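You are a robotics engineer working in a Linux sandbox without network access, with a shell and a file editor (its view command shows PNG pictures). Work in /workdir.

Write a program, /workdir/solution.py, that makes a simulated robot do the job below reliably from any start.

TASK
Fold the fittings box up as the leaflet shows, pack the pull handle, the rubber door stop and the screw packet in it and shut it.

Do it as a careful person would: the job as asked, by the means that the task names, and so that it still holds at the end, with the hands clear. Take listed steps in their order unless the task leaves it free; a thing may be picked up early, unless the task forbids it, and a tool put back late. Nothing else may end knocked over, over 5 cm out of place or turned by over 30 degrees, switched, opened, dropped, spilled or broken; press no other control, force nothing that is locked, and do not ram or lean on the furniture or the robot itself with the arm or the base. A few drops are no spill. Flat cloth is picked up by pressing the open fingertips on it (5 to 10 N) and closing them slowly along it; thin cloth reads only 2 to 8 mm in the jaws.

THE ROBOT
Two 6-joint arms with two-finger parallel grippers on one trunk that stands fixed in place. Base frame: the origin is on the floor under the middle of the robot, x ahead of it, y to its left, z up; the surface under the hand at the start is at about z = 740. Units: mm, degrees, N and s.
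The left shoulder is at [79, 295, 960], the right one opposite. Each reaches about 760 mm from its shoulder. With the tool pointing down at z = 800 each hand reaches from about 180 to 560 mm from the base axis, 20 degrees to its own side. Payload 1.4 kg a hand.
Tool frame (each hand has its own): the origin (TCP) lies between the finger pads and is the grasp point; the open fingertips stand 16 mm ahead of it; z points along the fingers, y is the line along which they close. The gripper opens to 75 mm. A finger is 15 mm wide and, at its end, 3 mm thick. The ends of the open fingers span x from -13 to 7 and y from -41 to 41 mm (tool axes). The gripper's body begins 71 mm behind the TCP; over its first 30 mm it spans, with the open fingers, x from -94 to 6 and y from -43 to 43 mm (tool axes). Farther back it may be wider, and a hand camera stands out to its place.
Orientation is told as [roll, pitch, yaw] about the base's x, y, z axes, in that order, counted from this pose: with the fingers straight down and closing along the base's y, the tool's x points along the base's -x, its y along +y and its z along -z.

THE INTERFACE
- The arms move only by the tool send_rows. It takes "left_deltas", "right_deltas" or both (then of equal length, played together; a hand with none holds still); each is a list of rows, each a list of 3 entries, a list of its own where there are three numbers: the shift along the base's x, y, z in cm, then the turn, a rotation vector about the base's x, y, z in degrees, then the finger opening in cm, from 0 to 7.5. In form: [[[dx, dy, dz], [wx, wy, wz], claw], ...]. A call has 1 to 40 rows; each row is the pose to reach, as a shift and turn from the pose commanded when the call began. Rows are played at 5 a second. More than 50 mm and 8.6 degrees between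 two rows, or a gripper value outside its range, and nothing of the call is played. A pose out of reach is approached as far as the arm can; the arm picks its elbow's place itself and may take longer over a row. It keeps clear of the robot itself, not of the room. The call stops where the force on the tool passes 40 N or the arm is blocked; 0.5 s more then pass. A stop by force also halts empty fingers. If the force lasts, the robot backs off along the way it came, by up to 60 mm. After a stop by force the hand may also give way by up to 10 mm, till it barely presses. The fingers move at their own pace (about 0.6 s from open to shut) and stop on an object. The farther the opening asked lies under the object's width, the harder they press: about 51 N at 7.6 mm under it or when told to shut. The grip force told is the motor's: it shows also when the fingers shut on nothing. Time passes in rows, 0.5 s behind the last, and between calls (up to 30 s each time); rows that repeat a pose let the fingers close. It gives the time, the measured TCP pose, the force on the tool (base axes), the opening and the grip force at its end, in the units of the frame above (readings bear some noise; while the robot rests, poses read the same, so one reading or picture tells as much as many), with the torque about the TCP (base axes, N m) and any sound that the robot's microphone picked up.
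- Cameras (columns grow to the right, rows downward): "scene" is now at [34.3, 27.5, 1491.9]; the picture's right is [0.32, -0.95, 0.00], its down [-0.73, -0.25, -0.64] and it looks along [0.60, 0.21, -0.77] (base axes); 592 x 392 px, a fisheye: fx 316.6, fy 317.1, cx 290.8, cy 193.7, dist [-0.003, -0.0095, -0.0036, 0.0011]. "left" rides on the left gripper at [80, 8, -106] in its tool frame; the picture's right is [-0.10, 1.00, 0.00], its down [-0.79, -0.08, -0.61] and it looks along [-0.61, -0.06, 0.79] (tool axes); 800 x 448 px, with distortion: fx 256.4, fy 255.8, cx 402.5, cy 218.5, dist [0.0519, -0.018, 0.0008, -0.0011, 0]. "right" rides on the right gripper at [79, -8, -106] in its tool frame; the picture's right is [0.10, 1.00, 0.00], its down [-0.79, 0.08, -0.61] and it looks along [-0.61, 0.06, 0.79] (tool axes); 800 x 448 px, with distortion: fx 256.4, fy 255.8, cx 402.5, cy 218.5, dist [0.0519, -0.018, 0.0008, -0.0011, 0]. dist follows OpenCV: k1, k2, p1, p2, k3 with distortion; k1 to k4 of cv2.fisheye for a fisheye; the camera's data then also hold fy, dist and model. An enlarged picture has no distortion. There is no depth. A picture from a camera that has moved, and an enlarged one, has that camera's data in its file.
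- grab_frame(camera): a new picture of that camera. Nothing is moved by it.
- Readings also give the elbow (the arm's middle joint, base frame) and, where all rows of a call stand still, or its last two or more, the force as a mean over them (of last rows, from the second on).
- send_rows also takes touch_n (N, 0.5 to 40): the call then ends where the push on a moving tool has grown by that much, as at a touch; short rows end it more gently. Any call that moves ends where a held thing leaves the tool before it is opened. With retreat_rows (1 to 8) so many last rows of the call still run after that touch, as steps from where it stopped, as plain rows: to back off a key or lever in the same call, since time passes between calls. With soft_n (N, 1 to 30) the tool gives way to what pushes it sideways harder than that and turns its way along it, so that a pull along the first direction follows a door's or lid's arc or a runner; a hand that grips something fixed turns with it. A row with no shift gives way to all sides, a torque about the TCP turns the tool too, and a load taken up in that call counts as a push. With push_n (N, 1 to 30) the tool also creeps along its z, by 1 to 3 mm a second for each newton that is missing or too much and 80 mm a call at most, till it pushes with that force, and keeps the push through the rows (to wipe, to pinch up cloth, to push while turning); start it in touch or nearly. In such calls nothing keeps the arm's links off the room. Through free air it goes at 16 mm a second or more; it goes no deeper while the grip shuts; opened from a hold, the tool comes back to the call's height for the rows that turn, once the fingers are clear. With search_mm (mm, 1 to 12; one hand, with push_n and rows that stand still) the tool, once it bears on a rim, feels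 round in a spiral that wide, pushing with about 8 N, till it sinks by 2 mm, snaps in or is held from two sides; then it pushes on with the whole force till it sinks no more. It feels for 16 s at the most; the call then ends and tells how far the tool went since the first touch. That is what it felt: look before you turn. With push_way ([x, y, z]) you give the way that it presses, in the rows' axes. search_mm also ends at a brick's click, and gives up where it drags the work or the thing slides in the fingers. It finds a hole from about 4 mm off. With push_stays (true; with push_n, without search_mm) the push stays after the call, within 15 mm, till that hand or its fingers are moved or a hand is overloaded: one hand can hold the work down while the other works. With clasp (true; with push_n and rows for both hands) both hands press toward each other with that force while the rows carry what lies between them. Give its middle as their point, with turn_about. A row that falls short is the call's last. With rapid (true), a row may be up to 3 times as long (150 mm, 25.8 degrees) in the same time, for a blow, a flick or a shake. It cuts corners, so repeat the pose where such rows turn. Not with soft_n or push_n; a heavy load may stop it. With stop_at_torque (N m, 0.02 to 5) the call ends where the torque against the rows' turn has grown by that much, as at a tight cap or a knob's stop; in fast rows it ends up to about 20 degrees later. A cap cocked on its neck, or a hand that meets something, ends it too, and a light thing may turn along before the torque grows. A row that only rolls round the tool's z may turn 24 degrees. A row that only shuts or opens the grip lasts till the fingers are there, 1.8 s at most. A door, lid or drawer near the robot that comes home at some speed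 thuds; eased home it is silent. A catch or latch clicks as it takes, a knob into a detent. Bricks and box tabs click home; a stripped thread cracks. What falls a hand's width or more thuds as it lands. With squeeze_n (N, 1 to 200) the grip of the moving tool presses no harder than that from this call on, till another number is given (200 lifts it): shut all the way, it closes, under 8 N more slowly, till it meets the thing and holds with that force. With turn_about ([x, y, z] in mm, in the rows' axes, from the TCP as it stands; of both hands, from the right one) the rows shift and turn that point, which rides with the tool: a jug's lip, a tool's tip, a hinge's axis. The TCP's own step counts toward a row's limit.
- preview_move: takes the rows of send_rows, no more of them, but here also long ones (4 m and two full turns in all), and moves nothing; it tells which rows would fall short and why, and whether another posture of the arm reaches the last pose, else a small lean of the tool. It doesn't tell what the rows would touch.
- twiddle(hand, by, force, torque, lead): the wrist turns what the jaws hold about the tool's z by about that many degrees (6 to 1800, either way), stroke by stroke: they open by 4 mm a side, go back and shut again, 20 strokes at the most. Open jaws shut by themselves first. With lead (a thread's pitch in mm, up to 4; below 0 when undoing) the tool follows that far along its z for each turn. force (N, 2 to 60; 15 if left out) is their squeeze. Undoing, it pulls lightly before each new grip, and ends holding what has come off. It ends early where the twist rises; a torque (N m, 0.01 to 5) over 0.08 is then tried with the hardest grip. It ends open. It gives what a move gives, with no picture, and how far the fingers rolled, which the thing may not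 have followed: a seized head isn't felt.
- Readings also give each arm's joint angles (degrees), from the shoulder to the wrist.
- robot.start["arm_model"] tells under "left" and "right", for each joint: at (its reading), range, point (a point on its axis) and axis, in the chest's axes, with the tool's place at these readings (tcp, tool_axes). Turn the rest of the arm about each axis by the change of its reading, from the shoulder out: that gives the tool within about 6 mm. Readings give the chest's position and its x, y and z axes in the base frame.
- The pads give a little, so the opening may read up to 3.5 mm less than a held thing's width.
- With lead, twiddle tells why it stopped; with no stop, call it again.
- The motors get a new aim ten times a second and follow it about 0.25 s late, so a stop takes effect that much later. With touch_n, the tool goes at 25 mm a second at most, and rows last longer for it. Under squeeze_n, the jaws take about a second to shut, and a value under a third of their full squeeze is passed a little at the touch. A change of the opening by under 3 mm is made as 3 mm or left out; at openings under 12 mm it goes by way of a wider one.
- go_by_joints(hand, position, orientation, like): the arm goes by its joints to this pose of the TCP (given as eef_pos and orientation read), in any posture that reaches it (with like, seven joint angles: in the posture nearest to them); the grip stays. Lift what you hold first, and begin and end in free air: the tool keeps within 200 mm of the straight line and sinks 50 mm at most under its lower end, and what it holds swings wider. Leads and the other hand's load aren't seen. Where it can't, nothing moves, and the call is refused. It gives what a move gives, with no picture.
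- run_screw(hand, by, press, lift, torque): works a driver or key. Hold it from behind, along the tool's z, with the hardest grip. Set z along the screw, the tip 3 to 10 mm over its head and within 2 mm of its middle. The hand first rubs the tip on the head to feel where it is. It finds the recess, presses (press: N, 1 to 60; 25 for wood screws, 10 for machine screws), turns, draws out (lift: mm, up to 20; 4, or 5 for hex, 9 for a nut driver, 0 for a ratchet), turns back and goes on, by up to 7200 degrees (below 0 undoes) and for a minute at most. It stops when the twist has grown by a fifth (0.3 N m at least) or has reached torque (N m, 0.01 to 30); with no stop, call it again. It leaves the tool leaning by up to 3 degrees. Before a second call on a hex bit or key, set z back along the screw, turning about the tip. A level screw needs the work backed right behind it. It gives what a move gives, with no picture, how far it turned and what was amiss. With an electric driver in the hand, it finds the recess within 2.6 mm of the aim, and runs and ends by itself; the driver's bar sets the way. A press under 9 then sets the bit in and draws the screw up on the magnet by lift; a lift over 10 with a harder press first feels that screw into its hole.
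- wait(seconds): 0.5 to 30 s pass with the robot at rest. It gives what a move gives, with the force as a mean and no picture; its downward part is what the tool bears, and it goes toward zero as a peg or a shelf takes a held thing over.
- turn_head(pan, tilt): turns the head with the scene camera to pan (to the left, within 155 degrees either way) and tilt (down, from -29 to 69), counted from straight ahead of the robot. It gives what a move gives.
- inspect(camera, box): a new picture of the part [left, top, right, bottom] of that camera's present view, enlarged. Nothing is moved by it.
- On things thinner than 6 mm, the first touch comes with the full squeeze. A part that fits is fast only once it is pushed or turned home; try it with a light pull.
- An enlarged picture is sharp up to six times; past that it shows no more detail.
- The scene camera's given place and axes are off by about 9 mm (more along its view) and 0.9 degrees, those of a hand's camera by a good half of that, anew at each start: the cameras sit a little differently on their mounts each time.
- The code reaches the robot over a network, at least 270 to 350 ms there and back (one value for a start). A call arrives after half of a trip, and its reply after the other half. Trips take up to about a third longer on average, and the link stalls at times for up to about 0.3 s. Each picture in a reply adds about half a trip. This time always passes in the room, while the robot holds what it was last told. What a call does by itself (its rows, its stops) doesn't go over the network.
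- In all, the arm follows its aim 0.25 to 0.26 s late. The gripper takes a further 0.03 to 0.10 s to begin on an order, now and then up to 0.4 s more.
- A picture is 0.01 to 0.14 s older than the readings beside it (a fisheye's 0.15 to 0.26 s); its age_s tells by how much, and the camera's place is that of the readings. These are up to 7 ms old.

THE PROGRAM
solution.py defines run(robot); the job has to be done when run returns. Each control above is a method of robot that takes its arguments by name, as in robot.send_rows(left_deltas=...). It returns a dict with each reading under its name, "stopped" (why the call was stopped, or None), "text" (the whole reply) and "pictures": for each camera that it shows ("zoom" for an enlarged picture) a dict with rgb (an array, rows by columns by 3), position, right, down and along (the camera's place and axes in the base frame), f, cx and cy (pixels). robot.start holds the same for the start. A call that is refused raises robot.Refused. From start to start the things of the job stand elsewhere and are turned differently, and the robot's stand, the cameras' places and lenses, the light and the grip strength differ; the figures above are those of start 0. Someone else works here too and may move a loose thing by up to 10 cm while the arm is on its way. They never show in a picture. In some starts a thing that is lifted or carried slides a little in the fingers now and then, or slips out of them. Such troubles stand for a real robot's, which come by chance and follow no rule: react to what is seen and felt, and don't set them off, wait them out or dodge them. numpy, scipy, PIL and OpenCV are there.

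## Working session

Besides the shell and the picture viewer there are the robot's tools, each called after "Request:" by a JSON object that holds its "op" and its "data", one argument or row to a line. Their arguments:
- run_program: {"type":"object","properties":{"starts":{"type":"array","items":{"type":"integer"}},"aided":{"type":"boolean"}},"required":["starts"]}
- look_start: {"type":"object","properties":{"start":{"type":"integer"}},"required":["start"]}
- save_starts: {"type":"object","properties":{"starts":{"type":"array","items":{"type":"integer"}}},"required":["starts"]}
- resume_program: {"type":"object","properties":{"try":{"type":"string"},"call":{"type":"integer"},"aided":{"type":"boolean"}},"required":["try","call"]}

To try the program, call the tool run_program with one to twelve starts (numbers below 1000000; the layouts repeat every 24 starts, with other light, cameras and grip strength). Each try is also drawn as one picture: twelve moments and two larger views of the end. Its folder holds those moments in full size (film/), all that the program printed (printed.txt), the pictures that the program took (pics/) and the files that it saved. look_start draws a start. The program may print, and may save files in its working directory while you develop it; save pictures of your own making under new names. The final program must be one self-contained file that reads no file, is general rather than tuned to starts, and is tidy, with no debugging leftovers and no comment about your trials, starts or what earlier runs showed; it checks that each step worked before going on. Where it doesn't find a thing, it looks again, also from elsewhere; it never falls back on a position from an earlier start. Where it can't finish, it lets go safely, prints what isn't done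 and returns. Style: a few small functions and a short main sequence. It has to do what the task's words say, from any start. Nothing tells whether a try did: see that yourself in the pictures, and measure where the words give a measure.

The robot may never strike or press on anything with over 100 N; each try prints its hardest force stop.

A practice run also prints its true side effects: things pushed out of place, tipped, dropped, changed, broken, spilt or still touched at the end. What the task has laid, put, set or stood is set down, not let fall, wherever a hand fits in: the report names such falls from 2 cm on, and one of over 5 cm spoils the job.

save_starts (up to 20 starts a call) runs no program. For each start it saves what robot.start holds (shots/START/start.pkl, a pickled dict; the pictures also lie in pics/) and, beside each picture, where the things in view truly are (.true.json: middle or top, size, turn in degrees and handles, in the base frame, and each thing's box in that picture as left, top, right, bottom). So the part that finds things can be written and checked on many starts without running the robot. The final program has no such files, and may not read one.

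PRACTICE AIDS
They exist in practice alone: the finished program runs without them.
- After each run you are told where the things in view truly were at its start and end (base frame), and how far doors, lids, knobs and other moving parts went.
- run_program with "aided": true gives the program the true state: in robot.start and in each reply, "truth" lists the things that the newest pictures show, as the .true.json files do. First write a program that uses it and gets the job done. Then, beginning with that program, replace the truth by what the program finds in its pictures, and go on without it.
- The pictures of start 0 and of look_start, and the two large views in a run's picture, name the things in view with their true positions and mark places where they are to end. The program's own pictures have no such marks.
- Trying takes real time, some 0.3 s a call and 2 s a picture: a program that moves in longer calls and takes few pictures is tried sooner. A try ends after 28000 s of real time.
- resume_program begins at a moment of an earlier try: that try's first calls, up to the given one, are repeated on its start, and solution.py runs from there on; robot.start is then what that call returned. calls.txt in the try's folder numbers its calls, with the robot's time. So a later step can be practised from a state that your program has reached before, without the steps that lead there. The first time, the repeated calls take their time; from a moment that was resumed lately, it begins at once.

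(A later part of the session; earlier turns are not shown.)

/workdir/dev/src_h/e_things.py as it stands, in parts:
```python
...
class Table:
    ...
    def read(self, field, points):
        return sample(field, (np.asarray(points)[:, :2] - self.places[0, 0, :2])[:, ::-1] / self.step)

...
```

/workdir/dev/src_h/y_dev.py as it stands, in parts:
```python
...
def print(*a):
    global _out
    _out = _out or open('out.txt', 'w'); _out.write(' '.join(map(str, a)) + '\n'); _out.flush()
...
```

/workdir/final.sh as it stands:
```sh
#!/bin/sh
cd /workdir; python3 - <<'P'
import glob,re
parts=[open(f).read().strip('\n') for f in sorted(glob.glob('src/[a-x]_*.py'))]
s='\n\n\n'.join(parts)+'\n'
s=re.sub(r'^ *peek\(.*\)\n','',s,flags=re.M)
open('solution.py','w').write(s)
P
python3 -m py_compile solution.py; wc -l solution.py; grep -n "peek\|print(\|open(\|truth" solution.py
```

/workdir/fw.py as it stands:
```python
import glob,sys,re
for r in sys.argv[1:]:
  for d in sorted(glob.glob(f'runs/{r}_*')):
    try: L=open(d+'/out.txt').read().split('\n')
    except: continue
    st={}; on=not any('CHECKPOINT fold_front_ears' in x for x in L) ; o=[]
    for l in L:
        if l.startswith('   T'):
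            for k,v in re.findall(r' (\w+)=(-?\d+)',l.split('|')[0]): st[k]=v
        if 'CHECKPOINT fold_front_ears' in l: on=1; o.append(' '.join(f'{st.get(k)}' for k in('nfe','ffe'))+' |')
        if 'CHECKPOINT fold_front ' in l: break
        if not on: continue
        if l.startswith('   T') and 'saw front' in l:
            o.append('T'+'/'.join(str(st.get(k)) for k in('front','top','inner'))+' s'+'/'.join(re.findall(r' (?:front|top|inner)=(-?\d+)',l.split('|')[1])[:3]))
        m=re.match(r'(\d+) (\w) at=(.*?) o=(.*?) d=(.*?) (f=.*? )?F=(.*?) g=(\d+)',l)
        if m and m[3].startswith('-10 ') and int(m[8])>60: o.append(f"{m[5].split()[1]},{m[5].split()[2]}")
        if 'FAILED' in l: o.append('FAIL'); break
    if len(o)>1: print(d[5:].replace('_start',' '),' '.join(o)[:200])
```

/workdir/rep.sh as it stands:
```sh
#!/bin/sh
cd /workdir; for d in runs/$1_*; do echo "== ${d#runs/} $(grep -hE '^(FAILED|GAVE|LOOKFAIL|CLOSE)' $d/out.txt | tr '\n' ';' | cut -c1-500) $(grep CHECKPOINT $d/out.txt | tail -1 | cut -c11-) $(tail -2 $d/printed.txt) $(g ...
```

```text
truly, at the start (base frame, mm): fittings box middle [351.0, 10.0, 741.0], turned -163.0 degrees; pull handle middle [398.0, 366.0, 750.0], turned -40.0 degrees; fittings box inside top [351.0, 9.0, 743.0], turned -163.0 degrees; rubber door stop middle [573.0, 356.0, 750.0], turned 89.0 degrees; screw packet middle [567.0, -317.0, 750.0], turned -9.0 degrees; electric cross screwdriver middle [434.0, 520.0, 899.0], turned -90.0 degrees; way bar (green end pushed in: it drives in; red: o middle [429.0, 520.0, 848.0], slid to 5.0 (shut -5.0, open 5.0); hanger screw middle [320.0, 578.0, 762.0], turned 0.0 degrees; hanger screw middle [320.0, 553.0, 762.0], turned 0.0 degrees; hanger screw middle [320.0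, 528.0, 762.0], turned 0.0 degrees; hanger screw middle [320.0, 503.0, 762.0], turned 0.0 degrees; screw block middle [320.0, 540.0, 750.0], turned -90.0 degrees; fittings box back wall middle [380.0, -87.0, 741.0], turned to -0.0 degrees (shut 90.0, open 0.0); hub cap middle [250.0, 655.0, 745.0], turned 0.0 degrees; fittings box right back ear middle [259.0, -122.0, 741.0], turned to 0.0 degrees (shut 90.0, open 0.0); electric cross screwdriver shaft middle [435.0, 520.0, 795.0], turned to -0.0 degrees (shut 0.0, open 360.0)
truly, at the end (base frame, mm): fittings box middle [388.0, 94.0, 741.0], turned -178.0 degrees; rubber door stop middle [326.0, 111.0, 753.0], turned 90.0 degrees; electric cross screwdriver middle [434.0, 520.0, 899.0], turned -90.0 degrees; screw block middle [320.0, 540.0, 750.0], turned -90.0 degrees; tool block middle [435.0, 520.0, 775.0], turned -90.0 degrees; hub cap middle [250.0, 710.0, 745.0], turned 0.0 degrees; fittings box wall top middle [385.0, 168.0, 791.0], turned to 87.3 degrees (shut 90.0, open 0.0); fittings box front wall middle [385.0, 171.0, 766.0], turned to 89.4 degrees (shut 90.0, open 0.0); fittings box inner wall middle [385.0, 164.0, 767.0], turned to 91.9 degrees (shut 90.0, open 0.0); fittings box lid flap middle [386.0, 160.0, 764.0], turned to 87.5 degrees (shut 90.0, open 0.0)
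truly, parts that move: way bar (green end pushed in: it drives in; red: o slides from -5 (shut) to 5 (open) mm: 5 at the start, 5 to 5 on the way, 5 at the end; fittings box back wall turns from 90 (shut) to 0 (open) degrees: -0 at the start, -0 to 90.6 on the way, 90.3 at the end; fittings box right back ear turns from 90 (shut) to 0 (open) degrees: 0 at the start, -6.2 to 162.9 on the way, 89.8 at the end; electric cross screwdriver shaft turns from 0 (shut) to 360 (open) degrees: -0 at the start, -0 to -0 on the way, -0 at the end; fittings box right lid wing turns from 90 (shut) to 0 (open) degrees: 0 at the start, 0 to 169.1 on the way, 88.7 at the end; fittings box inner wall turns from 90 (shut) to 0 (open) degrees: -0 at the start, -0 to 110.3 on the way, 91.9 at the end; fittings box wall top turns from 90 (shut) to 0 (open) degrees: -0 at the start, -0 to 92.3 on the way, 87.3 at the end; fittings box lid flap turns from 90 (shut) to 0 (open) degrees: 0 at the start, 0 to 112.7 on the way, 87.5 at the end

start 313: the program ran to its end; ended at 1058 s after 367 calls; force stops 0; side effects: none; picture: runs/129_start313/film.png
truly, at the start (base frame, mm): fittings box middle [489.0, -105.0, 741.0], turned 2.0 degrees; pull handle middle [587.0, 306.0, 750.0], turned -35.0 degrees; fittings box inside top [489.0, -104.0, 743.0], turned 2.0 degrees; rubber door stop middle [446.0, 262.0, 750.0], turned -62.0 degrees; screw packet middle [679.0, -95.0, 750.0], turned 38.0 degrees; fittings box left side middle [363.0, -110.0, 741.0], turned to 0.0 degrees (shut 90.0, open 0.0); fittings box left back ear middle [360.0, -9.0, 741.0], turned to 0.0 degrees (shut 90.0, open 0.0); fittings box left front ear middle [367.0, -212.0, 741.0],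 turned to -0.0 degrees (shut 90.0, open 0.0); fittings box left lid wing middle [367.0, 91.0, 741.0], turned to 0.0 degrees (shut 90.0, open 0.0); fittings box back wall middle [486.0, -4.0, 741.0], turned to -0.0 degrees (shut 90.0, open 0.0); fittings box front wall middle [493.0, -207.0, 741.0], turned to -0.0 degrees (shut 90.0, open 0.0); fittings box wall top middle [494.0, -235.0, 741.0], turned to -0.0 degrees (shut 90.0, open 0.0); fittings box lid middle [482.0, 92.0, 741.0], turned to 0.0 degrees (shut 90.0, open 0.0); fittings box lid flap middle [479.0, 183.0, 741.0], turned to 0.0 degrees (shut 90.0, open 0.0); fittings box inner wall middle [495.0, -262.0, 741.0], turned to -0.0 degrees (shut 90.0, open 0.0); fittings box right side middle [615.0, -101.0, 741.0], turned to 0.0 degrees (shut 90.0, open 0.0)
truly, at the end (base frame, mm): fittings box middle [395.0, -103.0, 741.0], turned -2.0 degrees; rubber door stop middle [335.0, -107.0, 753.0], turned -64.0 degrees; hanger screw middle [470.0, 478.0, 762.0], turned 0.0 degrees; hanger screw middle [470.0, 453.0, 762.0], turned 0.0 degrees; hanger screw middle [470.0, 503.0, 762.0], turned 0.0 degrees; hanger screw middle [470.0, 528.0, 762.0], turned 0.0 degrees; screw block middle [470.0, 490.0, 750.0], turned -90.0 degrees; electric cross screwdriver middle [584.0, 470.0, 899.0], turned -90.0 degrees; way bar (green end pushed in: it drives in; red: o middle [579.0, 470.0, 848.0], slid to 5.0 (shut -5.0, open 5.0); fittings box wall top middle [392.0, -177.0, 791.0], turned to 88.0 degrees (shut 90.0, open 0.0); nylon wheel middle [400.0, 730.0, 745.0], turned -90.0 degrees; fittings box front wall middle [392.0, -180.0, 766.0], turned to 89.4 degrees (shut 90.0, open 0.0); electric cross screwdriver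 shaft middle [585.0, 470.0, 795.0], turned to -0.0 degrees (shut 0.0, open 360.0); fittings box inner wall middle [392.0, -173.0, 767.0], turned to 91.2 degrees (shut 90.0, open 0.0); fittings box lid flap middle [392.0, -169.0, 764.0], turned to 87.7 degrees (shut 90.0, open 0.0); tool block middle [585.0, 470.0, 775.0], turned -90.0 degrees
truly, parts that move: fittings box left side turns from 90 (shut) to 0 (open) degrees: 0 at the start, 0 to 136.8 on the way, 89.5 at the end; fittings box left back ear turns from 90 (shut) to 0 (open) degrees: 0 at the start, -4.2 to 165.1 on the way, 90 at the end; fittings box left front ear turns from 90 (shut) to 0 (open) degrees: -0 at the start, -4.2 to 139.6 on the way, 89.6 at the end; fittings box left lid wing turns from 90 (shut) to 0 (open) degrees: 0 at the start, 0 to 167.2 on the way, 90.4 at the end; fittings box back wall turns from 90 (shut) to 0 (open) degrees: -0 at the start, -0 to 90.6 on the way, 90.1 at the end; fittings box front wall turns from 90 (shut) to 0 (open) degrees: -0 at the start, -0.1 to 90.5 on the way, 89.4 at the end; fittings box wall top turns from 90 (shut) to 0 (open) degrees: -0 at the start, -0.4 to 97.7 on the way, 88 at the end; fittings box lid turns from 90 (shut) to 0 (open) degrees: 0 at the start, -0.1 to 92.5 on the way, 92.5 at the end

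start 315: the program ran to its end; ended at 1131 s after 390 calls; force stops 0; side effects: none; picture: runs/129_start315/film.png
truly, at the start (base frame, mm): fittings box middle [422.0, -105.0, 741.0], turned -169.0 degrees; pull handle middle [515.0, 173.0, 750.0], turned -90.0 degrees; fittings box inside top [422.0, -107.0, 743.0], turned -169.0 degrees; rubber door stop middle [348.0, 220.0, 750.0], turned -158.0 degrees; screw packet middle [745.0, -393.0, 750.0], turned 98.0 degrees; fittings box inner wall middle [391.0, 49.0, 741.0], turned to 0.0 degrees (shut 90.0, open 0.0); fittings box wall top middle [396.0, 22.0, 741.0], turned to -0.0 degrees (shut 90.0, open 0.0); fittings box front wall middle [402.0, -6.0, 741.0], turned to -0.0 degrees (shut 90.0, open 0.0); fittings box right front ear middle [278.0, -29.0, 741.0], turned to -0.0 degrees (shut 90.0, open 0.0); fittings box right side middle [298.0, -130.0, 741.0], turned to 0.0 degrees (shut 90.0, open 0.0); fittings box right back ear middle [318.0, -228.0, 741.0], turned to 0.0 degrees (shut 90.0, open 0.0); fittings box left front ear middle [525.0, 20.0, 741.0], turned to -0.0 degrees (shut 90.0, open 0.0); fittings box back wall middle [442.0, -204.0, 741.0], turned to -0.0 degrees (shut 90.0, open 0.0); fittings box right lid wing middle [348.0, -324.0, 741.0], turned to 0.0 degrees (shut 90.0, open 0.0); fittings box lid middle [461.0, -298.0, 741.0], turned to 0.0 degrees (shut 90.0, open 0.0); fittings box left side middle [545.0, -80.0, 741.0], turned to 0.0 degrees (shut 90.0, open 0.0)
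truly, at the end (base frame, mm): fittings box middle [392.0, 79.0, 741.0], turned -177.0 degrees; pull handle middle [390.0, 41.0, 753.0], turned 3.0 degrees; rubber door stop middle [332.0, 88.0, 753.0], turned -140.0 degrees; screw packet middle [416.0, 96.0, 753.0], turned 2.0 degrees; hub cap middle [400.0, 605.0, 745.0], turned 0.0 degrees; hanger screw middle [470.0, 453.0, 762.0], turned 0.0 degrees; hanger screw middle [470.0, 478.0, 762.0], turned 0.0 degrees; hanger screw middle [470.0, 503.0, 762.0], turned 0.0 degrees; hanger screw middle [470.0, 528.0, 762.0], turned 0.0 degrees; screw block middle [470.0, 490.0, 750.0], turned -90.0 degrees; hub cap middle [400.0, 660.0, 745.0], turned 0.0 degrees; electric cross screwdriver middle [584.0, 470.0, 899.0], turned -90.0 degrees; way bar (green end pushed in: it drives in; red: o middle [579.0, 470.0, 848.0], slid to 5.0 (shut -5.0, open 5.0); fittings box wall top middle [389.0, 152.0, 791.0], turned to 88.5 degrees (shut 90.0, open 0.0); electric cross screwdriver shaft middle [585.0, 470.0, 795.0], turned to -0.0 degrees (shut 0.0, open 360.0); fittings box front wall middle [389.0, 156.0, 766.0], turned to 89.4 degrees (shut 90.0, open 0.0)
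truly, parts that move: fittings box inner wall turns from 90 (shut) to 0 (open) degrees: 0 at the start, -0.1 to 108.9 on the way, 90.7 at the end; fittings box wall top turns from 90 (shut) to 0 (open) degrees: -0 at the start, -0 to 89.2 on the way, 88.5 at the end; fittings box front wall turns from 90 (shut) to 0 (open) degrees: -0 at the start, -0.1 to 90.5 on the way, 89.4 at the end; fittings box right front ear turns from 90 (shut) to 0 (open) degrees: -0 at the start, -1.4 to 142.3 on the way, 89.6 at the end; fittings box right side turns from 90 (shut) to 0 (open) degrees: 0 at the start, 0 to 135 on the way, 89.5 at the end; fittings box right back ear turns from 90 (shut) to 0 (open) degrees: 0 at the start, -1.4 to 162.3 on the way, 90 at the end; fittings box left front ear turns from 90 (shut) to 0 (open) degrees: -0 at the start, -1.7 to 139.9 on the way, 89.6 at the end; fittings box back wall turns from 90 (shut) to 0 (open) degrees: -0 at the start, -0 to 90.6 on the way, 90.5 at the end

start 316: the program ran to its end; ended at 1004 s after 348 calls; force stops 0; side effects: none; picture: runs/129_start316/film.png
truly, at the start (base frame, mm): fittings box middle [369.0, 29.0, 741.0], turned 156.0 degrees; pull handle middle [519.0, 348.0, 750.0], turned -47.0 degrees; fittings box inside top [368.0, 28.0, 743.0], turned 156.0 degrees; rubber door stop middle [329.0, 322.0, 750.0], turned -165.0 degrees; screw packet middle [448.0, -376.0, 750.0], turned -45.0 degrees; fittings box back wall middle [327.0, -63.0, 741.0], turned to -0.0 degrees (shut 90.0, open 0.0); fittings box right back ear middle [213.0, -11.0, 741.0], turned to 0.0 degrees (shut 90.0, open 0.0); fittings box lid middle [288.0, -151.0, 741.0], turned to 0.0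 degrees (shut 90.0, open 0.0); fittings box right lid wing middle [181.0, -106.0, 741.0], turned to 0.0 degrees (shut 90.0, open 0.0); electric cross screwdriver middle [484.0, 470.0, 899.0], turned -90.0 degrees; hanger screw middle [370.0, 503.0, 762.0], turned 0.0 degrees; hanger screw middle [370.0, 478.0, 762.0], turned 0.0 degrees; hanger screw middle [370.0, 528.0, 762.0], turned 0.0 degrees; hanger screw middle [370.0, 453.0, 762.0], turned 0.0 degrees; fittings box right side middle [254.0, 81.0, 741.0], turned to 0.0 degrees (shut 90.0, open 0.0); hub cap middle [300.0, 605.0, 745.0], turned 0.0 degrees
truly, at the end (base frame, mm): fittings box middle [394.0, 83.0, 741.0], turned 179.0 degrees; pull handle middle [387.0, 45.0, 753.0], turned -2.0 degrees; rubber door stop middle [334.0, 103.0, 753.0], turned 179.0 degrees; hanger screw middle [370.0, 478.0, 762.0], turned 0.0 degrees; hanger screw middle [370.0, 453.0, 762.0], turned 0.0 degrees; electric cross screwdriver middle [484.0, 470.0, 899.0], turned -90.0 degrees; hanger screw middle [370.0, 503.0, 762.0], turned 0.0 degrees; hanger screw middle [370.0, 528.0, 762.0], turned 0.0 degrees; screw block middle [370.0, 490.0, 750.0], turned -90.0 degrees; hub cap middle [300.0, 605.0, 745.0], turned 0.0 degrees; hub cap middle [300.0, 660.0, 745.0], turned 0.0 degrees; tool block middle [485.0, 470.0, 775.0], turned -90.0 degrees; nylon wheel middle [300.0, 730.0, 745.0], turned -90.0 degrees; fittings box right front ear middle [323.0, 158.0, 766.0], turned to 89.6 degrees (shut 90.0, open 0.0); fittings box wall top middle [395.0, 157.0, 791.0], turned to 87.5 degrees (shut 90.0, open 0.0); fittings box front wall middle [395.0, 160.0, 766.0], turned to 89.4 degrees (shut 90.0, open 0.0)
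truly, parts that move: fittings box back wall turns from 90 (shut) to 0 (open) degrees: -0 at the start, -0 to 90.5 on the way, 89.8 at the end; fittings box right back ear turns from 90 (shut) to 0 (open) degrees: 0 at the start, -9.4 to 163.8 on the way, 90 at the end; fittings box lid turns from 90 (shut) to 0 (open) degrees: 0 at the start, -0.1 to 92.8 on the way, 92.8 at the end; fittings box right lid wing turns from 90 (shut) to 0 (open) degrees: 0 at the start, 0 to 169.4 on the way, 87.9 at the end; fittings box right side turns from 90 (shut) to 0 (open) degrees: 0 at the start, 0 to 139.4 on the way, 89.5 at the end; way bar (green end pushed in: it drives in; red: o slides from -5 (shut) to 5 (open) mm: 5 at the start, 5 to 5 on the way, 5 at the end; electric cross screwdriver shaft turns from 0 (shut) to 360 (open) degrees: -0 at the start, -0 to -0 on the way, -0 at the end; fittings box lid flap turns from 90 (shut) to 0 (open) degrees: 0 at the start, 0 to 111.8 on the way, 87.1 at the end

start 324: the program ran to its end; ended at 1034 s after 364 calls; force stops 0; side effects: none; picture: runs/129_start324/film.png
truly, at the start (base frame, mm): fittings box middle [447.0, -42.0, 741.0], turned 2.0 degrees; pull handle middle [635.0, 328.0, 750.0], turned 116.0 degrees; fittings box inside top [447.0, -41.0, 743.0], turned 2.0 degrees; rubber door stop middle [421.0, 350.0, 750.0], turned -3.0 degrees; screw packet middle [433.0, -299.0, 750.0], turned 149.0 degrees; fittings box left side middle [321.0, -47.0, 741.0], turned to 0.0 degrees (shut 90.0, open 0.0); fittings box left front ear middle [325.0, -149.0, 741.0], turned to -0.0 degrees (shut 90.0, open 0.0); hanger screw middle [420.0, 503.0, 762.0], turned 0.0 degrees; hanger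 screw middle [420.0, 528.0, 762.0], turned 0.0 degrees; hanger screw middle [420.0, 553.0, 762.0], turned 0.0 degrees; hanger screw middle [420.0, 578.0, 762.0], turned 0.0 degrees; screw block middle [420.0, 540.0, 750.0], turned -90.0 degrees; electric cross screwdriver middle [534.0, 520.0, 899.0], turned -90.0 degrees; fittings box left back ear middle [317.0, 54.0, 741.0], turned to 0.0 degrees (shut 90.0, open 0.0); hub cap middle [350.0, 655.0, 745.0], turned 0.0 degrees; way bar (green end pushed in: it drives in; red: o middle [529.0, 520.0, 848.0], slid to 5.0 (shut -5.0, open 5.0)
truly, at the end (base frame, mm): fittings box middle [398.0, -85.0, 741.0], turned -1.0 degrees; rubber door stop middle [340.0, -91.0, 753.0], turned -18.0 degrees; hanger screw middle [420.0, 503.0, 762.0], turned 0.0 degrees; hanger screw middle [420.0, 528.0, 762.0], turned 0.0 degrees; hanger screw middle [420.0, 553.0, 762.0], turned 0.0 degrees; electric cross screwdriver middle [534.0, 520.0, 899.0], turned -90.0 degrees; hanger screw middle [420.0, 578.0, 762.0], turned 0.0 degrees; screw block middle [420.0, 540.0, 750.0], turned -90.0 degrees; way bar (green end pushed in: it drives in; red: o middle [529.0, 520.0, 848.0], slid to 5.0 (shut -5.0, open 5.0); tool block middle [535.0, 520.0, 775.0], turned -90.0 degrees; fittings box wall top middle [397.0, -159.0, 791.0], turned to 88.3 degrees (shut 90.0, open 0.0); nylon wheel middle [350.0, 780.0, 745.0], turned -90.0 degrees; fittings box front wall middle [397.0, -162.0, 766.0], turned to 89.4 degrees (shut 90.0, open 0.0); fittings box inner wall middle [397.0, -155.0, 767.0], turned to 90.8 degrees (shut 90.0, open 0.0); fittings box lid flap middle [397.0, -152.0, 764.0], turned to 87.5 degrees (shut 90.0, open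 0.0)
truly, parts that move: fittings box left side turns from 90 (shut) to 0 (open) degrees: 0 at the start, 0 to 139 on the way, 89.5 at the end; fittings box left front ear turns from 90 (shut) to 0 (open) degrees: -0 at the start, -9 to 140.5 on the way, 89.6 at the end; fittings box left back ear turns from 90 (shut) to 0 (open) degrees: 0 at the start, -8.9 to 163 on the way, 89.7 at the end; way bar (green end pushed in: it drives in; red: o slides from -5 (shut) to 5 (open) mm: 5 at the start, 5 to 5 on the way, 5 at the end; electric cross screwdriver shaft turns from 0 (shut) to 360 (open) degrees: -0 at the start, -0 to -0 on the way, -0 at the end; fittings box left lid wing turns from 90 (shut) to 0 (open) degrees: 0 at the start, 0 to 168.7 on the way, 89.6 at the end; fittings box lid flap turns from 90 (shut) to 0 (open) degrees: 0 at the start, 0 to 111 on the way, 87.5 at the end; fittings box inner wall turns from 90 (shut) to 0 (open) degrees: -0 at the start, -0.1 to 111 on the way, 90.8 at the end

start 325: the program ran to its end; ended at 961 s after 341 calls; force stops 0; side effects: none; picture: runs/129_start325/film.png
truly, at the start (base frame, mm): fittings box middle [411.0, -31.0, 741.0], turned 157.0 degrees; pull handle middle [513.0, 295.0, 750.0], turned 158.0 degrees; fittings box inside top [410.0, -32.0, 743.0], turned 157.0 degrees; rubber door stop middle [498.0, 194.0, 750.0], turned 140.0 degrees; screw packet middle [404.0, -429.0, 750.0], turned 107.0 degrees; hanger screw middle [370.0, 478.0, 762.0], turned 0.0 degrees; hanger screw middle [370.0, 453.0, 762.0], turned 0.0 degrees; electric cross screwdriver middle [484.0, 420.0, 899.0], turned -90.0 degrees; hanger screw middle [370.0, 428.0, 762.0], turned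 0.0 degrees; hanger screw middle [370.0, 403.0, 762.0], turned 0.0 degrees; hub cap middle [300.0, 555.0, 745.0], turned 0.0 degrees; screw block middle [370.0, 440.0, 750.0], turned -90.0 degrees; way bar (green end pushed in: it drives in; red: o middle [479.0, 420.0, 848.0], slid to 5.0 (shut -5.0, open 5.0); hub cap middle [300.0, 610.0, 745.0], turned 0.0 degrees; fittings box right back ear middle [255.0, -74.0, 741.0], turned to 0.0 degrees (shut 90.0, open 0.0); fittings box right lid wing middle [226.0, -170.0, 741.0], turned to 0.0 degrees (shut 90.0, open 0.0)
truly, at the end (base frame, mm): fittings box middle [401.0, 76.0, 741.0], turned -178.0 degrees; pull handle middle [398.0, 41.0, 753.0], turned -178.0 degrees; rubber door stop middle [339.0, 92.0, 753.0], turned 172.0 degrees; screw packet middle [422.0, 88.0, 753.0], turned -176.0 degrees; hanger screw middle [370.0, 478.0, 762.0], turned 0.0 degrees; hanger screw middle [370.0, 453.0, 762.0], turned 0.0 degrees; hanger screw middle [370.0, 428.0, 762.0], turned 0.0 degrees; electric cross screwdriver middle [484.0, 420.0, 899.0], turned -90.0 degrees; hanger screw middle [370.0, 403.0, 762.0], turned 0.0 degrees; screw block middle [370.0, 440.0, 750.0], turned -90.0 degrees; way bar (green end pushed in: it drives in; red: o middle [479.0, 420.0, 848.0], slid to 5.0 (shut -5.0, open 5.0); nylon wheel middle [300.0, 680.0, 745.0], turned -90.0 degrees; tool block middle [485.0, 420.0, 775.0], turned -90.0 degrees; nylon wheel middle [300.0, 755.0, 745.0], turned -90.0 degrees; fittings box wall top middle [398.0, 149.0, 791.0], turned to 87.6 degrees (shut 90.0, open 0.0); fittings box front wall middle [398.0, 152.0, 766.0], turned to 89.4 degrees (shut 90.0, open 0.0)
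truly, parts that move: way bar (green end pushed in: it drives in; red: o slides from -5 (shut) to 5 (open) mm: 5 at the start, 5 to 5 on the way, 5 at the end; fittings box right back ear turns from 90 (shut) to 0 (open) degrees: 0 at the start, -6.6 to 162.5 on the way, 89.7 at the end; fittings box right lid wing turns from 90 (shut) to 0 (open) degrees: 0 at the start, 0 to 171 on the way, 89.6 at the end; fittings box lid flap turns from 90 (shut) to 0 (open) degrees: 0 at the start, 0 to 108 on the way, 86.7 at the end; fittings box lid turns from 90 (shut) to 0 (open) degrees: 0 at the start, -0.1 to 93.2 on the way, 93.2 at the end; fittings box left lid wing turns from 90 (shut) to 0 (open) degrees: 0 at the start, 0 to 168.2 on the way, 88.9 at the end; fittings box wall top turns from 90 (shut) to 0 (open) degrees: -0 at the start, -0.1 to 97.6 on the way, 87.6 at the end; fittings box front wall turns from 90 (shut) to 0 (open) degrees: -0 at the start, -0.1 to 90.5 on the way, 89.4 at the end

start 326: the program ran to its end; ended at 957 s after 325 calls; force stops 0; side effects: none; picture: runs/129_start326/film.png
truly, at the start (base frame, mm): fittings box middle [417.0, -16.0, 741.0], turned -23.0 degrees; pull handle middle [546.0, 355.0, 750.0], turned -17.0 degrees; fittings box inside top [418.0, -15.0, 743.0], turned -23.0 degrees; rubber door stop middle [388.0, 324.0, 750.0], turned 51.0 degrees; screw packet middle [551.0, -348.0, 750.0], turned 57.0 degrees; fittings box left back ear middle [340.0, 125.0, 741.0], turned to 0.0 degrees (shut 90.0, open 0.0); fittings box left lid wing middle [388.0, 213.0, 741.0], turned to 0.0 degrees (shut 90.0, open 0.0); fittings box left front ear middle [262.0, -63.0, 741.0], turned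 to -0.0 degrees (shut 90.0, open 0.0); fittings box front wall middle [378.0, -110.0, 741.0], turned to -0.0 degrees (shut 90.0, open 0.0); fittings box wall top middle [368.0, -136.0, 741.0], turned to 0.0 degrees (shut 90.0, open 0.0); fittings box inner wall middle [357.0, -161.0, 741.0], turned to 0.0 degrees (shut 90.0, open 0.0); fittings box left side middle [301.0, 32.0, 741.0], turned to 0.0 degrees (shut 90.0, open 0.0); fittings box back wall middle [456.0, 77.0, 741.0], turned to 0.0 degrees (shut 90.0, open 0.0); fittings box lid middle [493.0, 166.0, 741.0], turned to -0.0 degrees (shut 90.0, open 0.0); fittings box lid flap middle [529.0, 250.0, 741.0], turned to -0.0 degrees (shut 90.0, open 0.0); fittings box right front ear middle [494.0, -160.0, 741.0], turned to -0.0 degrees (shut 90.0, open 0.0)
truly, at the end (base frame, mm): fittings box middle [386.0, -102.0, 741.0], turned -2.0 degrees; rubber door stop middle [322.0, -106.0, 753.0], turned 48.0 degrees; hanger screw middle [370.0, 478.0, 762.0], turned 0.0 degrees; hanger screw middle [370.0, 453.0, 762.0], turned 0.0 degrees; hanger screw middle [370.0, 503.0, 762.0], turned 0.0 degrees; electric cross screwdriver middle [484.0, 470.0, 899.0], turned -90.0 degrees; hanger screw middle [370.0, 528.0, 762.0], turned 0.0 degrees; screw block middle [370.0, 490.0, 750.0], turned -90.0 degrees; way bar (green end pushed in: it drives in; red: o middle [479.0, 470.0, 848.0], slid to 5.0 (shut -5.0, open 5.0); electric cross screwdriver shaft middle [485.0, 470.0, 795.0], turned to -0.0 degrees (shut 0.0, open 360.0); tool block middle [485.0, 470.0, 775.0], turned -90.0 degrees; fittings box wall top middle [383.0, -175.0, 791.0], turned to 88.3 degrees (shut 90.0, open 0.0); fittings box front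 wall middle [383.0, -179.0, 766.0], turned to 89.4 degrees (shut 90.0, open 0.0); fittings box inner wall middle [383.0, -171.0, 767.0], turned to 90.9 degrees (shut 90.0, open 0.0); fittings box lid flap middle [383.0, -168.0, 764.0], turned to 87.6 degrees (shut 90.0, open 0.0); nylon wheel middle [300.0, 805.0, 745.0], turned -90.0 degrees
truly, parts that move: fittings box left back ear turns from 90 (shut) to 0 (open) degrees: 0 at the start, -8.6 to 164.5 on the way, 89.7 at the end; fittings box left lid wing turns from 90 (shut) to 0 (open) degrees: 0 at the start, 0 to 169 on the way, 88.6 at the end; fittings box left front ear turns from 90 (shut) to 0 (open) degrees: -0 at the start, -8.6 to 139.1 on the way, 89.6 at the end; fittings box front wall turns from 90 (shut) to 0 (open) degrees: -0 at the start, -0.1 to 90.5 on the way, 89.4 at the end; fittings box wall top turns from 90 (shut) to 0 (open) degrees: 0 at the start, 0 to 97.3 on the way, 88.3 at the end; fittings box inner wall turns from 90 (shut) to 0 (open) degrees: 0 at the start, 0 to 109.3 on the way, 90.9 at the end; fittings box left side turns from 90 (shut) to 0 (open) degrees: 0 at the start, 0 to 138.9 on the way, 89.5 at the end; fittings box back wall turns from 90 (shut) to 0 (open) degrees: 0 at the start, -0.1 to 90.5 on the way, 90.2 at the end

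start 327: the program ran to its end; ended at 1030 s after 355 calls; force stops 0; side effects: none; picture: runs/129_start327/film.png
truly, at the start (base frame, mm): fittings box middle [371.0, 9.0, 741.0], turned 145.0 degrees; pull handle middle [428.0, 298.0, 750.0], turned -171.0 degrees; fittings box inside top [370.0, 7.0, 743.0], turned 145.0 degrees; rubber door stop middle [400.0, 429.0, 750.0], turned 180.0 degrees; screw packet middle [481.0, -260.0, 750.0], turned -76.0 degrees; fittings box right back ear middle [210.0, -3.0, 741.0], turned to 0.0 degrees (shut 90.0, open 0.0); fittings box back wall middle [313.0, -75.0, 741.0], turned to -0.0 degrees (shut 90.0, open 0.0); fittings box right side middle [267.0, 80.0, 741.0], turned to 0.0 degrees (shut 90.0, open 0.0); fittings box right lid wing middle [162.0, -91.0, 741.0], turned to 0.0 degrees (shut 90.0, open 0.0); fittings box lid middle [259.0, -154.0, 741.0], turned to -0.0 degrees (shut 90.0, open 0.0); fittings box right front ear middle [325.0, 165.0, 741.0], turned to -0.0 degrees (shut 90.0, open 0.0); fittings box left back ear middle [417.0, -146.0, 741.0], turned to 0.0 degrees (shut 90.0, open 0.0); fittings box front wall middle [428.0, 92.0, 741.0], turned to -0.0 degrees (shut 90.0, open 0.0); fittings box left side middle [475.0, -63.0, 741.0], turned to 0.0 degrees (shut 90.0, open 0.0); fittings box lid flap middle [207.0, -229.0, 741.0], turned to 0.0 degrees (shut 90.0, open 0.0); fittings box left lid wing middle [353.0, -222.0, 741.0], turned to 0.0 degrees (shut 90.0, open 0.0)
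truly, at the end (base frame, mm): fittings box middle [397.0, 81.0, 741.0], turned 178.0 degrees; rubber door stop middle [336.0, 104.0, 753.0], turned 164.0 degrees; hanger screw middle [370.0, 553.0, 762.0], turned 0.0 degrees; electric cross screwdriver middle [484.0, 570.0, 899.0], turned -90.0 degrees; way bar (green end pushed in: it drives in; red: o middle [479.0, 570.0, 848.0], slid to 5.0 (shut -5.0, open 5.0); screw block middle [370.0, 590.0, 750.0], turned -90.0 degrees; electric cross screwdriver shaft middle [485.0, 570.0, 795.0], turned to -0.0 degrees (shut 0.0, open 360.0); tool block middle [485.0, 570.0, 775.0], turned -90.0 degrees; hub cap middle [300.0, 705.0, 745.0], turned 0.0 degrees; hub cap middle [300.0, 760.0, 745.0], turned 0.0 degrees; fittings box wall top middle [399.0, 155.0, 791.0], turned to 89.1 degrees (shut 90.0, open 0.0); fittings box front wall middle [400.0, 158.0, 766.0], turned to 89.4 degrees (shut 90.0, open 0.0); fittings box inner wall middle [399.0, 151.0, 767.0], turned to 90.0 degrees (shut 90.0, open 0.0); fittings box lid flap middle [399.0, 148.0, 764.0], turned to 87.6 degrees (shut 90.0, open 0.0)
truly, parts that move: fittings box right back ear turns from 90 (shut) to 0 (open) degrees: 0 at the start, -5.5 to 165.3 on the way, 90 at the end; fittings box back wall turns from 90 (shut) to 0 (open) degrees: -0 at the start, -0 to 90.6 on the way, 90.5 at the end; fittings box right side turns from 90 (shut) to 0 (open) degrees: 0 at the start, 0 to 137.5 on the way, 89.5 at the end; fittings box right lid wing turns from 90 (shut) to 0 (open) degrees: 0 at the start, 0 to 169.6 on the way, 88.6 at the end; fittings box lid turns from 90 (shut) to 0 (open) degrees: -0 at the start, -0.1 to 92.6 on the way, 92.6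 at the end; fittings box right front ear turns from 90 (shut) to 0 (open) degrees: -0 at the start, -5.5 to 140.1 on the way, 89.6 at the end; fittings box left back ear turns from 90 (shut) to 0 (open) degrees: 0 at the start, -4.7 to 163.9 on the way, 90 at the end; fittings box front wall turns from 90 (shut) to 0 (open) degrees: -0 at the start, -0.1 to 90.5 on the way, 89.4 at the end

start 328: the program ran to its end; ended at 1113 s after 398 calls; force stops 0; side effects: none; picture: runs/129_start328/film.png
truly, at the start (base frame, mm): fittings box middle [404.0, 161.0, 741.0], turned 176.0 degrees; pull handle middle [454.0, 377.0, 750.0], turned 19.0 degrees; fittings box inside top [404.0, 159.0, 743.0], turned 176.0 degrees; rubber door stop middle [410.0, 481.0, 750.0], turned 89.0 degrees; screw packet middle [599.0, -309.0, 750.0], turned -8.0 degrees; fittings box right lid wing middle [275.0, -31.0, 741.0], turned to 0.0 degrees (shut 90.0, open 0.0); fittings box right back ear middle [272.0, 69.0, 741.0], turned to 0.0 degrees (shut 90.0, open 0.0); fittings box lid middle [391.0, -36.0, 741.0], turned to 0.0 degrees (shut 90.0, open 0.0); fittings box back wall middle [397.0, 60.0, 741.0], turned to -0.0 degrees (shut 90.0, open 0.0); fittings box right side middle [278.0, 169.0, 741.0], turned to 0.0 degrees (shut 90.0, open 0.0); hanger screw middle [370.0, 553.0, 762.0], turned 0.0 degrees; hanger screw middle [370.0, 578.0, 762.0], turned 0.0 degrees; fittings box lid flap middle [385.0, -127.0, 741.0], turned to 0.0 degrees (shut 90.0, open 0.0); hanger screw middle [370.0, 603.0, 762.0], turned 0.0 degrees; screw block middle [370.0, 590.0, 750.0], turned -90.0 degrees; hanger screw middle [370.0, 628.0, 762.0], turned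 0.0 degrees
truly, at the end (base frame, mm): fittings box middle [405.0, 80.0, 741.0], turned -180.0 degrees; pull handle middle [397.0, 49.0, 753.0], turned 0.0 degrees; rubber door stop middle [349.0, 103.0, 753.0], turned 29.0 degrees; electric cross screwdriver middle [484.0, 570.0, 899.0], turned -90.0 degrees; hanger screw middle [370.0, 553.0, 762.0], turned 0.0 degrees; hanger screw middle [370.0, 578.0, 762.0], turned 0.0 degrees; hanger screw middle [370.0, 603.0, 762.0], turned 0.0 degrees; way bar (green end pushed in: it drives in; red: o middle [479.0, 570.0, 848.0], slid to 5.0 (shut -5.0, open 5.0); screw block middle [370.0, 590.0, 750.0], turned -90.0 degrees; hanger screw middle [370.0, 628.0, 762.0], turned 0.0 degrees; electric cross screwdriver shaft middle [485.0, 570.0, 795.0], turned to -0.0 degrees (shut 0.0, open 360.0); tool block middle [485.0, 570.0, 775.0], turned -90.0 degrees; fittings box wall top middle [405.0, 154.0, 791.0], turned to 88.4 degrees (shut 90.0, open 0.0); fittings box front wall middle [405.0, 157.0, 766.0], turned to 89.4 degrees (shut 90.0, open 0.0); fittings box inner wall middle [405.0, 150.0, 767.0], turned to 90.8 degrees (shut 90.0, open 0.0); fittings box lid flap middle [405.0, 145.0, 764.0], turned to 85.5 degrees (shut 90.0, open 0.0)
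truly, parts that move: fittings box right lid wing turns from 90 (shut) to 0 (open) degrees: 0 at the start, 0 to 170 on the way, 91.8 at the end; fittings box right back ear turns from 90 (shut) to 0 (open) degrees: 0 at the start, -12 to 164.3 on the way, 89.7 at the end; fittings box lid turns from 90 (shut) to 0 (open) degrees: 0 at the start, 0 to 94.4 on the way, 94.4 at the end; fittings box back wall turns from 90 (shut) to 0 (open) degrees: -0 at the start, -0 to 90.5 on the way, 88.3 at the end; fittings box right side turns from 90 (shut) to 0 (open) degrees: 0 at the start, 0 to 140.5 on the way, 89.6 at the end; fittings box lid flap turns from 90 (shut) to 0 (open) degrees: 0 at the start, 0 to 107.3 on the way, 85.5 at the end; way bar (green end pushed in: it drives in; red: o slides from -5 (shut) to 5 (open) mm: 5 at the start, 5 to 5 on the way, 5 at the end; fittings box right front ear turns from 90 (shut) to 0 (open) degrees: -0 at the start, -12 to 138.8 on the way, 89.6 at the end
```

```bash
cd /workdir; ./rep.sh 129 | cut -c1-420; python3 fw.py 129 | sed 's/None/-/g' | cut -c1-130; cat > sht2.py <<'E'
import glob,sys,re
for d in sorted(glob.glob(f'runs/{sys.argv[1]}_*')):
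    L=open(d+'/out.txt').read().split('CHECKPOINT pack')[-1].split('\n')
    o=[f"{m[2].split()[1]},{m[2].split()[2]}" for l in L if (m:=re.match(r'\d+ \w at=(-10 -?\d+ \d\d) o=.*? d=(.*?) (f=.*? )?F=.*? g=([5-7]\d)',l))]
    print(d[5:].replace('_start',' '),*o)
E
python3 sht2.py 129
```

```text
== 129_start299   shut 373 t=1075   177 ['heard: click, click']; scre g39;pull g16;rubb;rubb g36;scre g39; drv1
== 129_start302   shut 343 t=991   161 ['heard: click, click']; pull g16;rubb g35;scre g39; drv1
== 129_start304 CLOSE 120 21 3 16 pinch_ear;CLOSE 121 21 3 16 pinch_ear;  shut 350 t=1004   178 ['heard: click, click']; pull g16;pull g16;scre g39;rubb g35;rubb g35; drv1
== 129_start309   shut 339 t=966   169 ['heard: click, click']; pull;pull g16;rubb g35;scre g40; drv1
== 129_start313 CLOSE 141 21 16 3 pinch_ear;CLOSE 142 21 16 3 pinch_ear;CLOSE 143 21 16 3 pinch_ear;  shut 366 t=1044   206 ['heard: click, click']; rubb g35;scre g39;pull g16;rubb g35;scre g39; drv1
== 129_start315   shut 389 t=1117   201 ['heard: click, click']; pull g16;pull g16;rubb g36;pull g16;rubb g36;scre g60;scre g40; drv1
== 129_start316 CLOSE 115 21 3 16 pinch_ear;  shut 347 t=990   173 ['heard: click, click']; rubb g36;pull;pull g17;rubb g36;scre g39; drv1
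== 129_start324   shut 363 t=1020   174 ['heard: click, click']; scre g39;pull;pull g7;rubb g36;scre g39; drv1
== 129_start325   shut 340 t=948   174 ['heard: click, click']; rubb g35;pull g16;rubb g36;scre g40; drv1
== 129_start326   shut 324 t=943   154 ['heard: click, click']; pull g16;rubb g35;scre g39; drv1
== 129_start327   shut 354 t=1016   188 ['heard: click, click']; pull g16;scre g39;pull g16;rubb;rubb g35;scre g39; drv1
== 129_start328 CLOSE 215 21 3 16 start_fold;CLOSE 219 20 3 16 start_fold;CLOSE 223 21 3 16 bend;  shut 397 t=1100   183 ['heard: click, click']; pull g16;pull g16;scre;rubb g36;rubb g36;scre g39;scre g39; drv1
129 299 76 - | T42/3/14 s36/21/9 T42/42/10 s44/35/15 1,-1 8,12 T90/80/99 s90/80/100
129 302 74 - | T42/2/14 s36/21/9 T42/39/10 s48/28/12 2,0 6,6 T90/80/99 s90/80/100
129 304 76 - | T42/-/14 s40/14/6 T39/43/11 s48/28/12 0,-1 2,8 T90/81/98 s90/80/100
129 309 76 - | T42/3/14 s36/14/6 T42/41/10 s44/35/15 0,-1 10,8 T90/79/100 s90/80/100
129 313 75 - | T40/-/14 s36/14/6 T40/43/10 s44/35/15 0,0 18,9 T90/80/99 s90/80/100
129 315 76 - | T40/3/14 s40/14/6 T40/40/9 s48/28/12 1,-1 22,11 T90/79/100 s90/80/100
129 316 77 - | T40/-/15 s36/14/6 T40/39/11 s40/35/15 1,-1 6,5 T90/79/100 s90/80/100
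129 324 76 - | T41/-/15 s36/14/6 T41/42/10 s44/35/15 -1,1 20,8 T90/80/99 s90/80/100
129 325 76 - | T39/-/15 s36/14/6 T39/40/10 s44/28/12 2,0 16,13 T90/79/100 s90/80/100
129 326 75 - | T42/2/14 s36/21/9 T42/40/10 s48/28/12 0,1 5,5 T90/80/99 s90/80/100
129 327 75 - | T39/3/13 s36/14/6 T39/40/10 s40/35/15 1,0 7,10 T90/81/98 s90/80/100
129 328 76 - | T40/-/14 s40/14/6 T40/38/11 s40/35/15 1,0 4,7 T90/80/100 s90/80/100
129 299 -3,-4 6,-4 6,-2 7,-3 5,-6 6,-4
129 302 -2,-4 6,-3 6,-1 5,-3 4,-7 5,-3
129 304 -1,-5 8,-3 6,-2 6,-4 5,-6 7,-3
129 309 -4,-4 4,-4 5,-4 6,-4 5,-7 6,-4
129 313 -1,-3 6,-4 7,-1 7,-2 6,-6 6,-3
129 315 -2,-3 8,-1 6,0 6,-3 4,-7 5,-6
129 316 -4,-4 3,-3 5,-2 8,-3 6,-7 7,-3
129 324 -2,-4 6,-4 6,-3 6,-4 4,-8 5,-4
129 325 -4,-4 5,-4 4,-4 9,-2 6,-6 7,-4
129 326 -2,-5 5,-4 5,-4 7,-3 4,-7 5,-4
129 327 -3,-4 6,-3 6,-3 7,-2 6,-7 7,-5
129 328 -1,-5 5,-3 6,-3 8,-1 4,-6 5,-3
```

```bash
cd /workdir; for d in runs/129_*; do echo -n "${d##*start}:$(grep -c 'at=-10 -49 31' $d/out.txt) "; done; echo; ./final.sh; cp solution.py dev/final_h.py; python3 -m pyflakes solution.py 2>&1 | head; awk 'length>125' solution.py | wc -l; python3 - <<'E'
import ast,re
s=open('/workdir/solution.py').read(); t=ast.parse(s)
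F=[n for n in ast.walk(t) if isinstance(n,(ast.FunctionDef,ast.ClassDef))]
print('unused:',[n.name for n in F if len(re.findall(rf'\b{n.name}\b',s))<2])
print('unused consts:',[x.id for n in t.body if isinstance(n,ast.Assign) for tt in n.targets for x in ast.walk(tt) if isinstance(x,ast.Name) and len(re.findall(rf'\b{x.id}\b',s))<2])
print('longest:',sorted(((n.end_lineno-n.lineno+1,n.name) for n in F if isinstance(n,ast.FunctionDef)),reverse=True)[:6])
E
grep -n -i "start [0-9]\|trial\|earlier\|debug\|TODO" solution.py; cat ends.py
```

```text
299:1 302:1 304:1 309:1 313:1 315:1 316:1 324:1 325:1 326:1 327:1 328:1 
1746 solution.py
1745:        print(f"Not done from '{step.__name__}' on: {trouble}")
python3.13: No module named pyflakes
1
unused: []
unused consts: []
longest: [(24, 'slide_box'), (24, 'move'), (22, 'find_things'), (20, 'edges'), (19, 'picked_up'), (19, 'bend')]
"""ends.py run... : for each try, the program's own picture after packing and its last one"""
import glob,sys,cv2,numpy as np,json
from PIL import Image
ims=[]
for d in sorted(sum((glob.glob(f'runs/{r}_start*') for r in sys.argv[1:]),[])):
    Z=sorted(glob.glob(d+'/pics/*_zoom.png')); print(d[5:],open(d+'/printed.txt').read()[-300:].strip() or '-',end='; ')
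    for f in Z[-2:]:
        im=np.array(Image.open(f).convert('RGB')); c=json.load(open(f[:-3]+'json')); b=im[...,0].astype(int)-im[...,2]
        P=lambda p:(lambda r:np.array([c['cx']+c['f']*r@c['right']/(r@c['along']),c['cy']+c['f']*r@c['down']/(r@c['along'])]))(np.subtract(p,c['position']))
        m=-1 if int(d.split('start')[1])%24 in (2,3,4,10,13,15,16,18,21) else 1
        x,y=P((400,-85*m,765)); h=int(c['f']*150/850)
        t=cv2.resize(cv2.getRectSubPix(im,(2*h,2*h),(float(x),float(y))),(230,230),interpolation=cv2.INTER_AREA); cv2.putText(t,d.split('start')[1],(3,16),0,.55,(255,255,0),2); ims.append(t)
ims+=[ims[0]*0]*(-len(ims)%6)
Image.fromarray(np.vstack([np.hstack(ims[k:k+6]) for k in range(0,len(ims),6)])).save('m.png')
```

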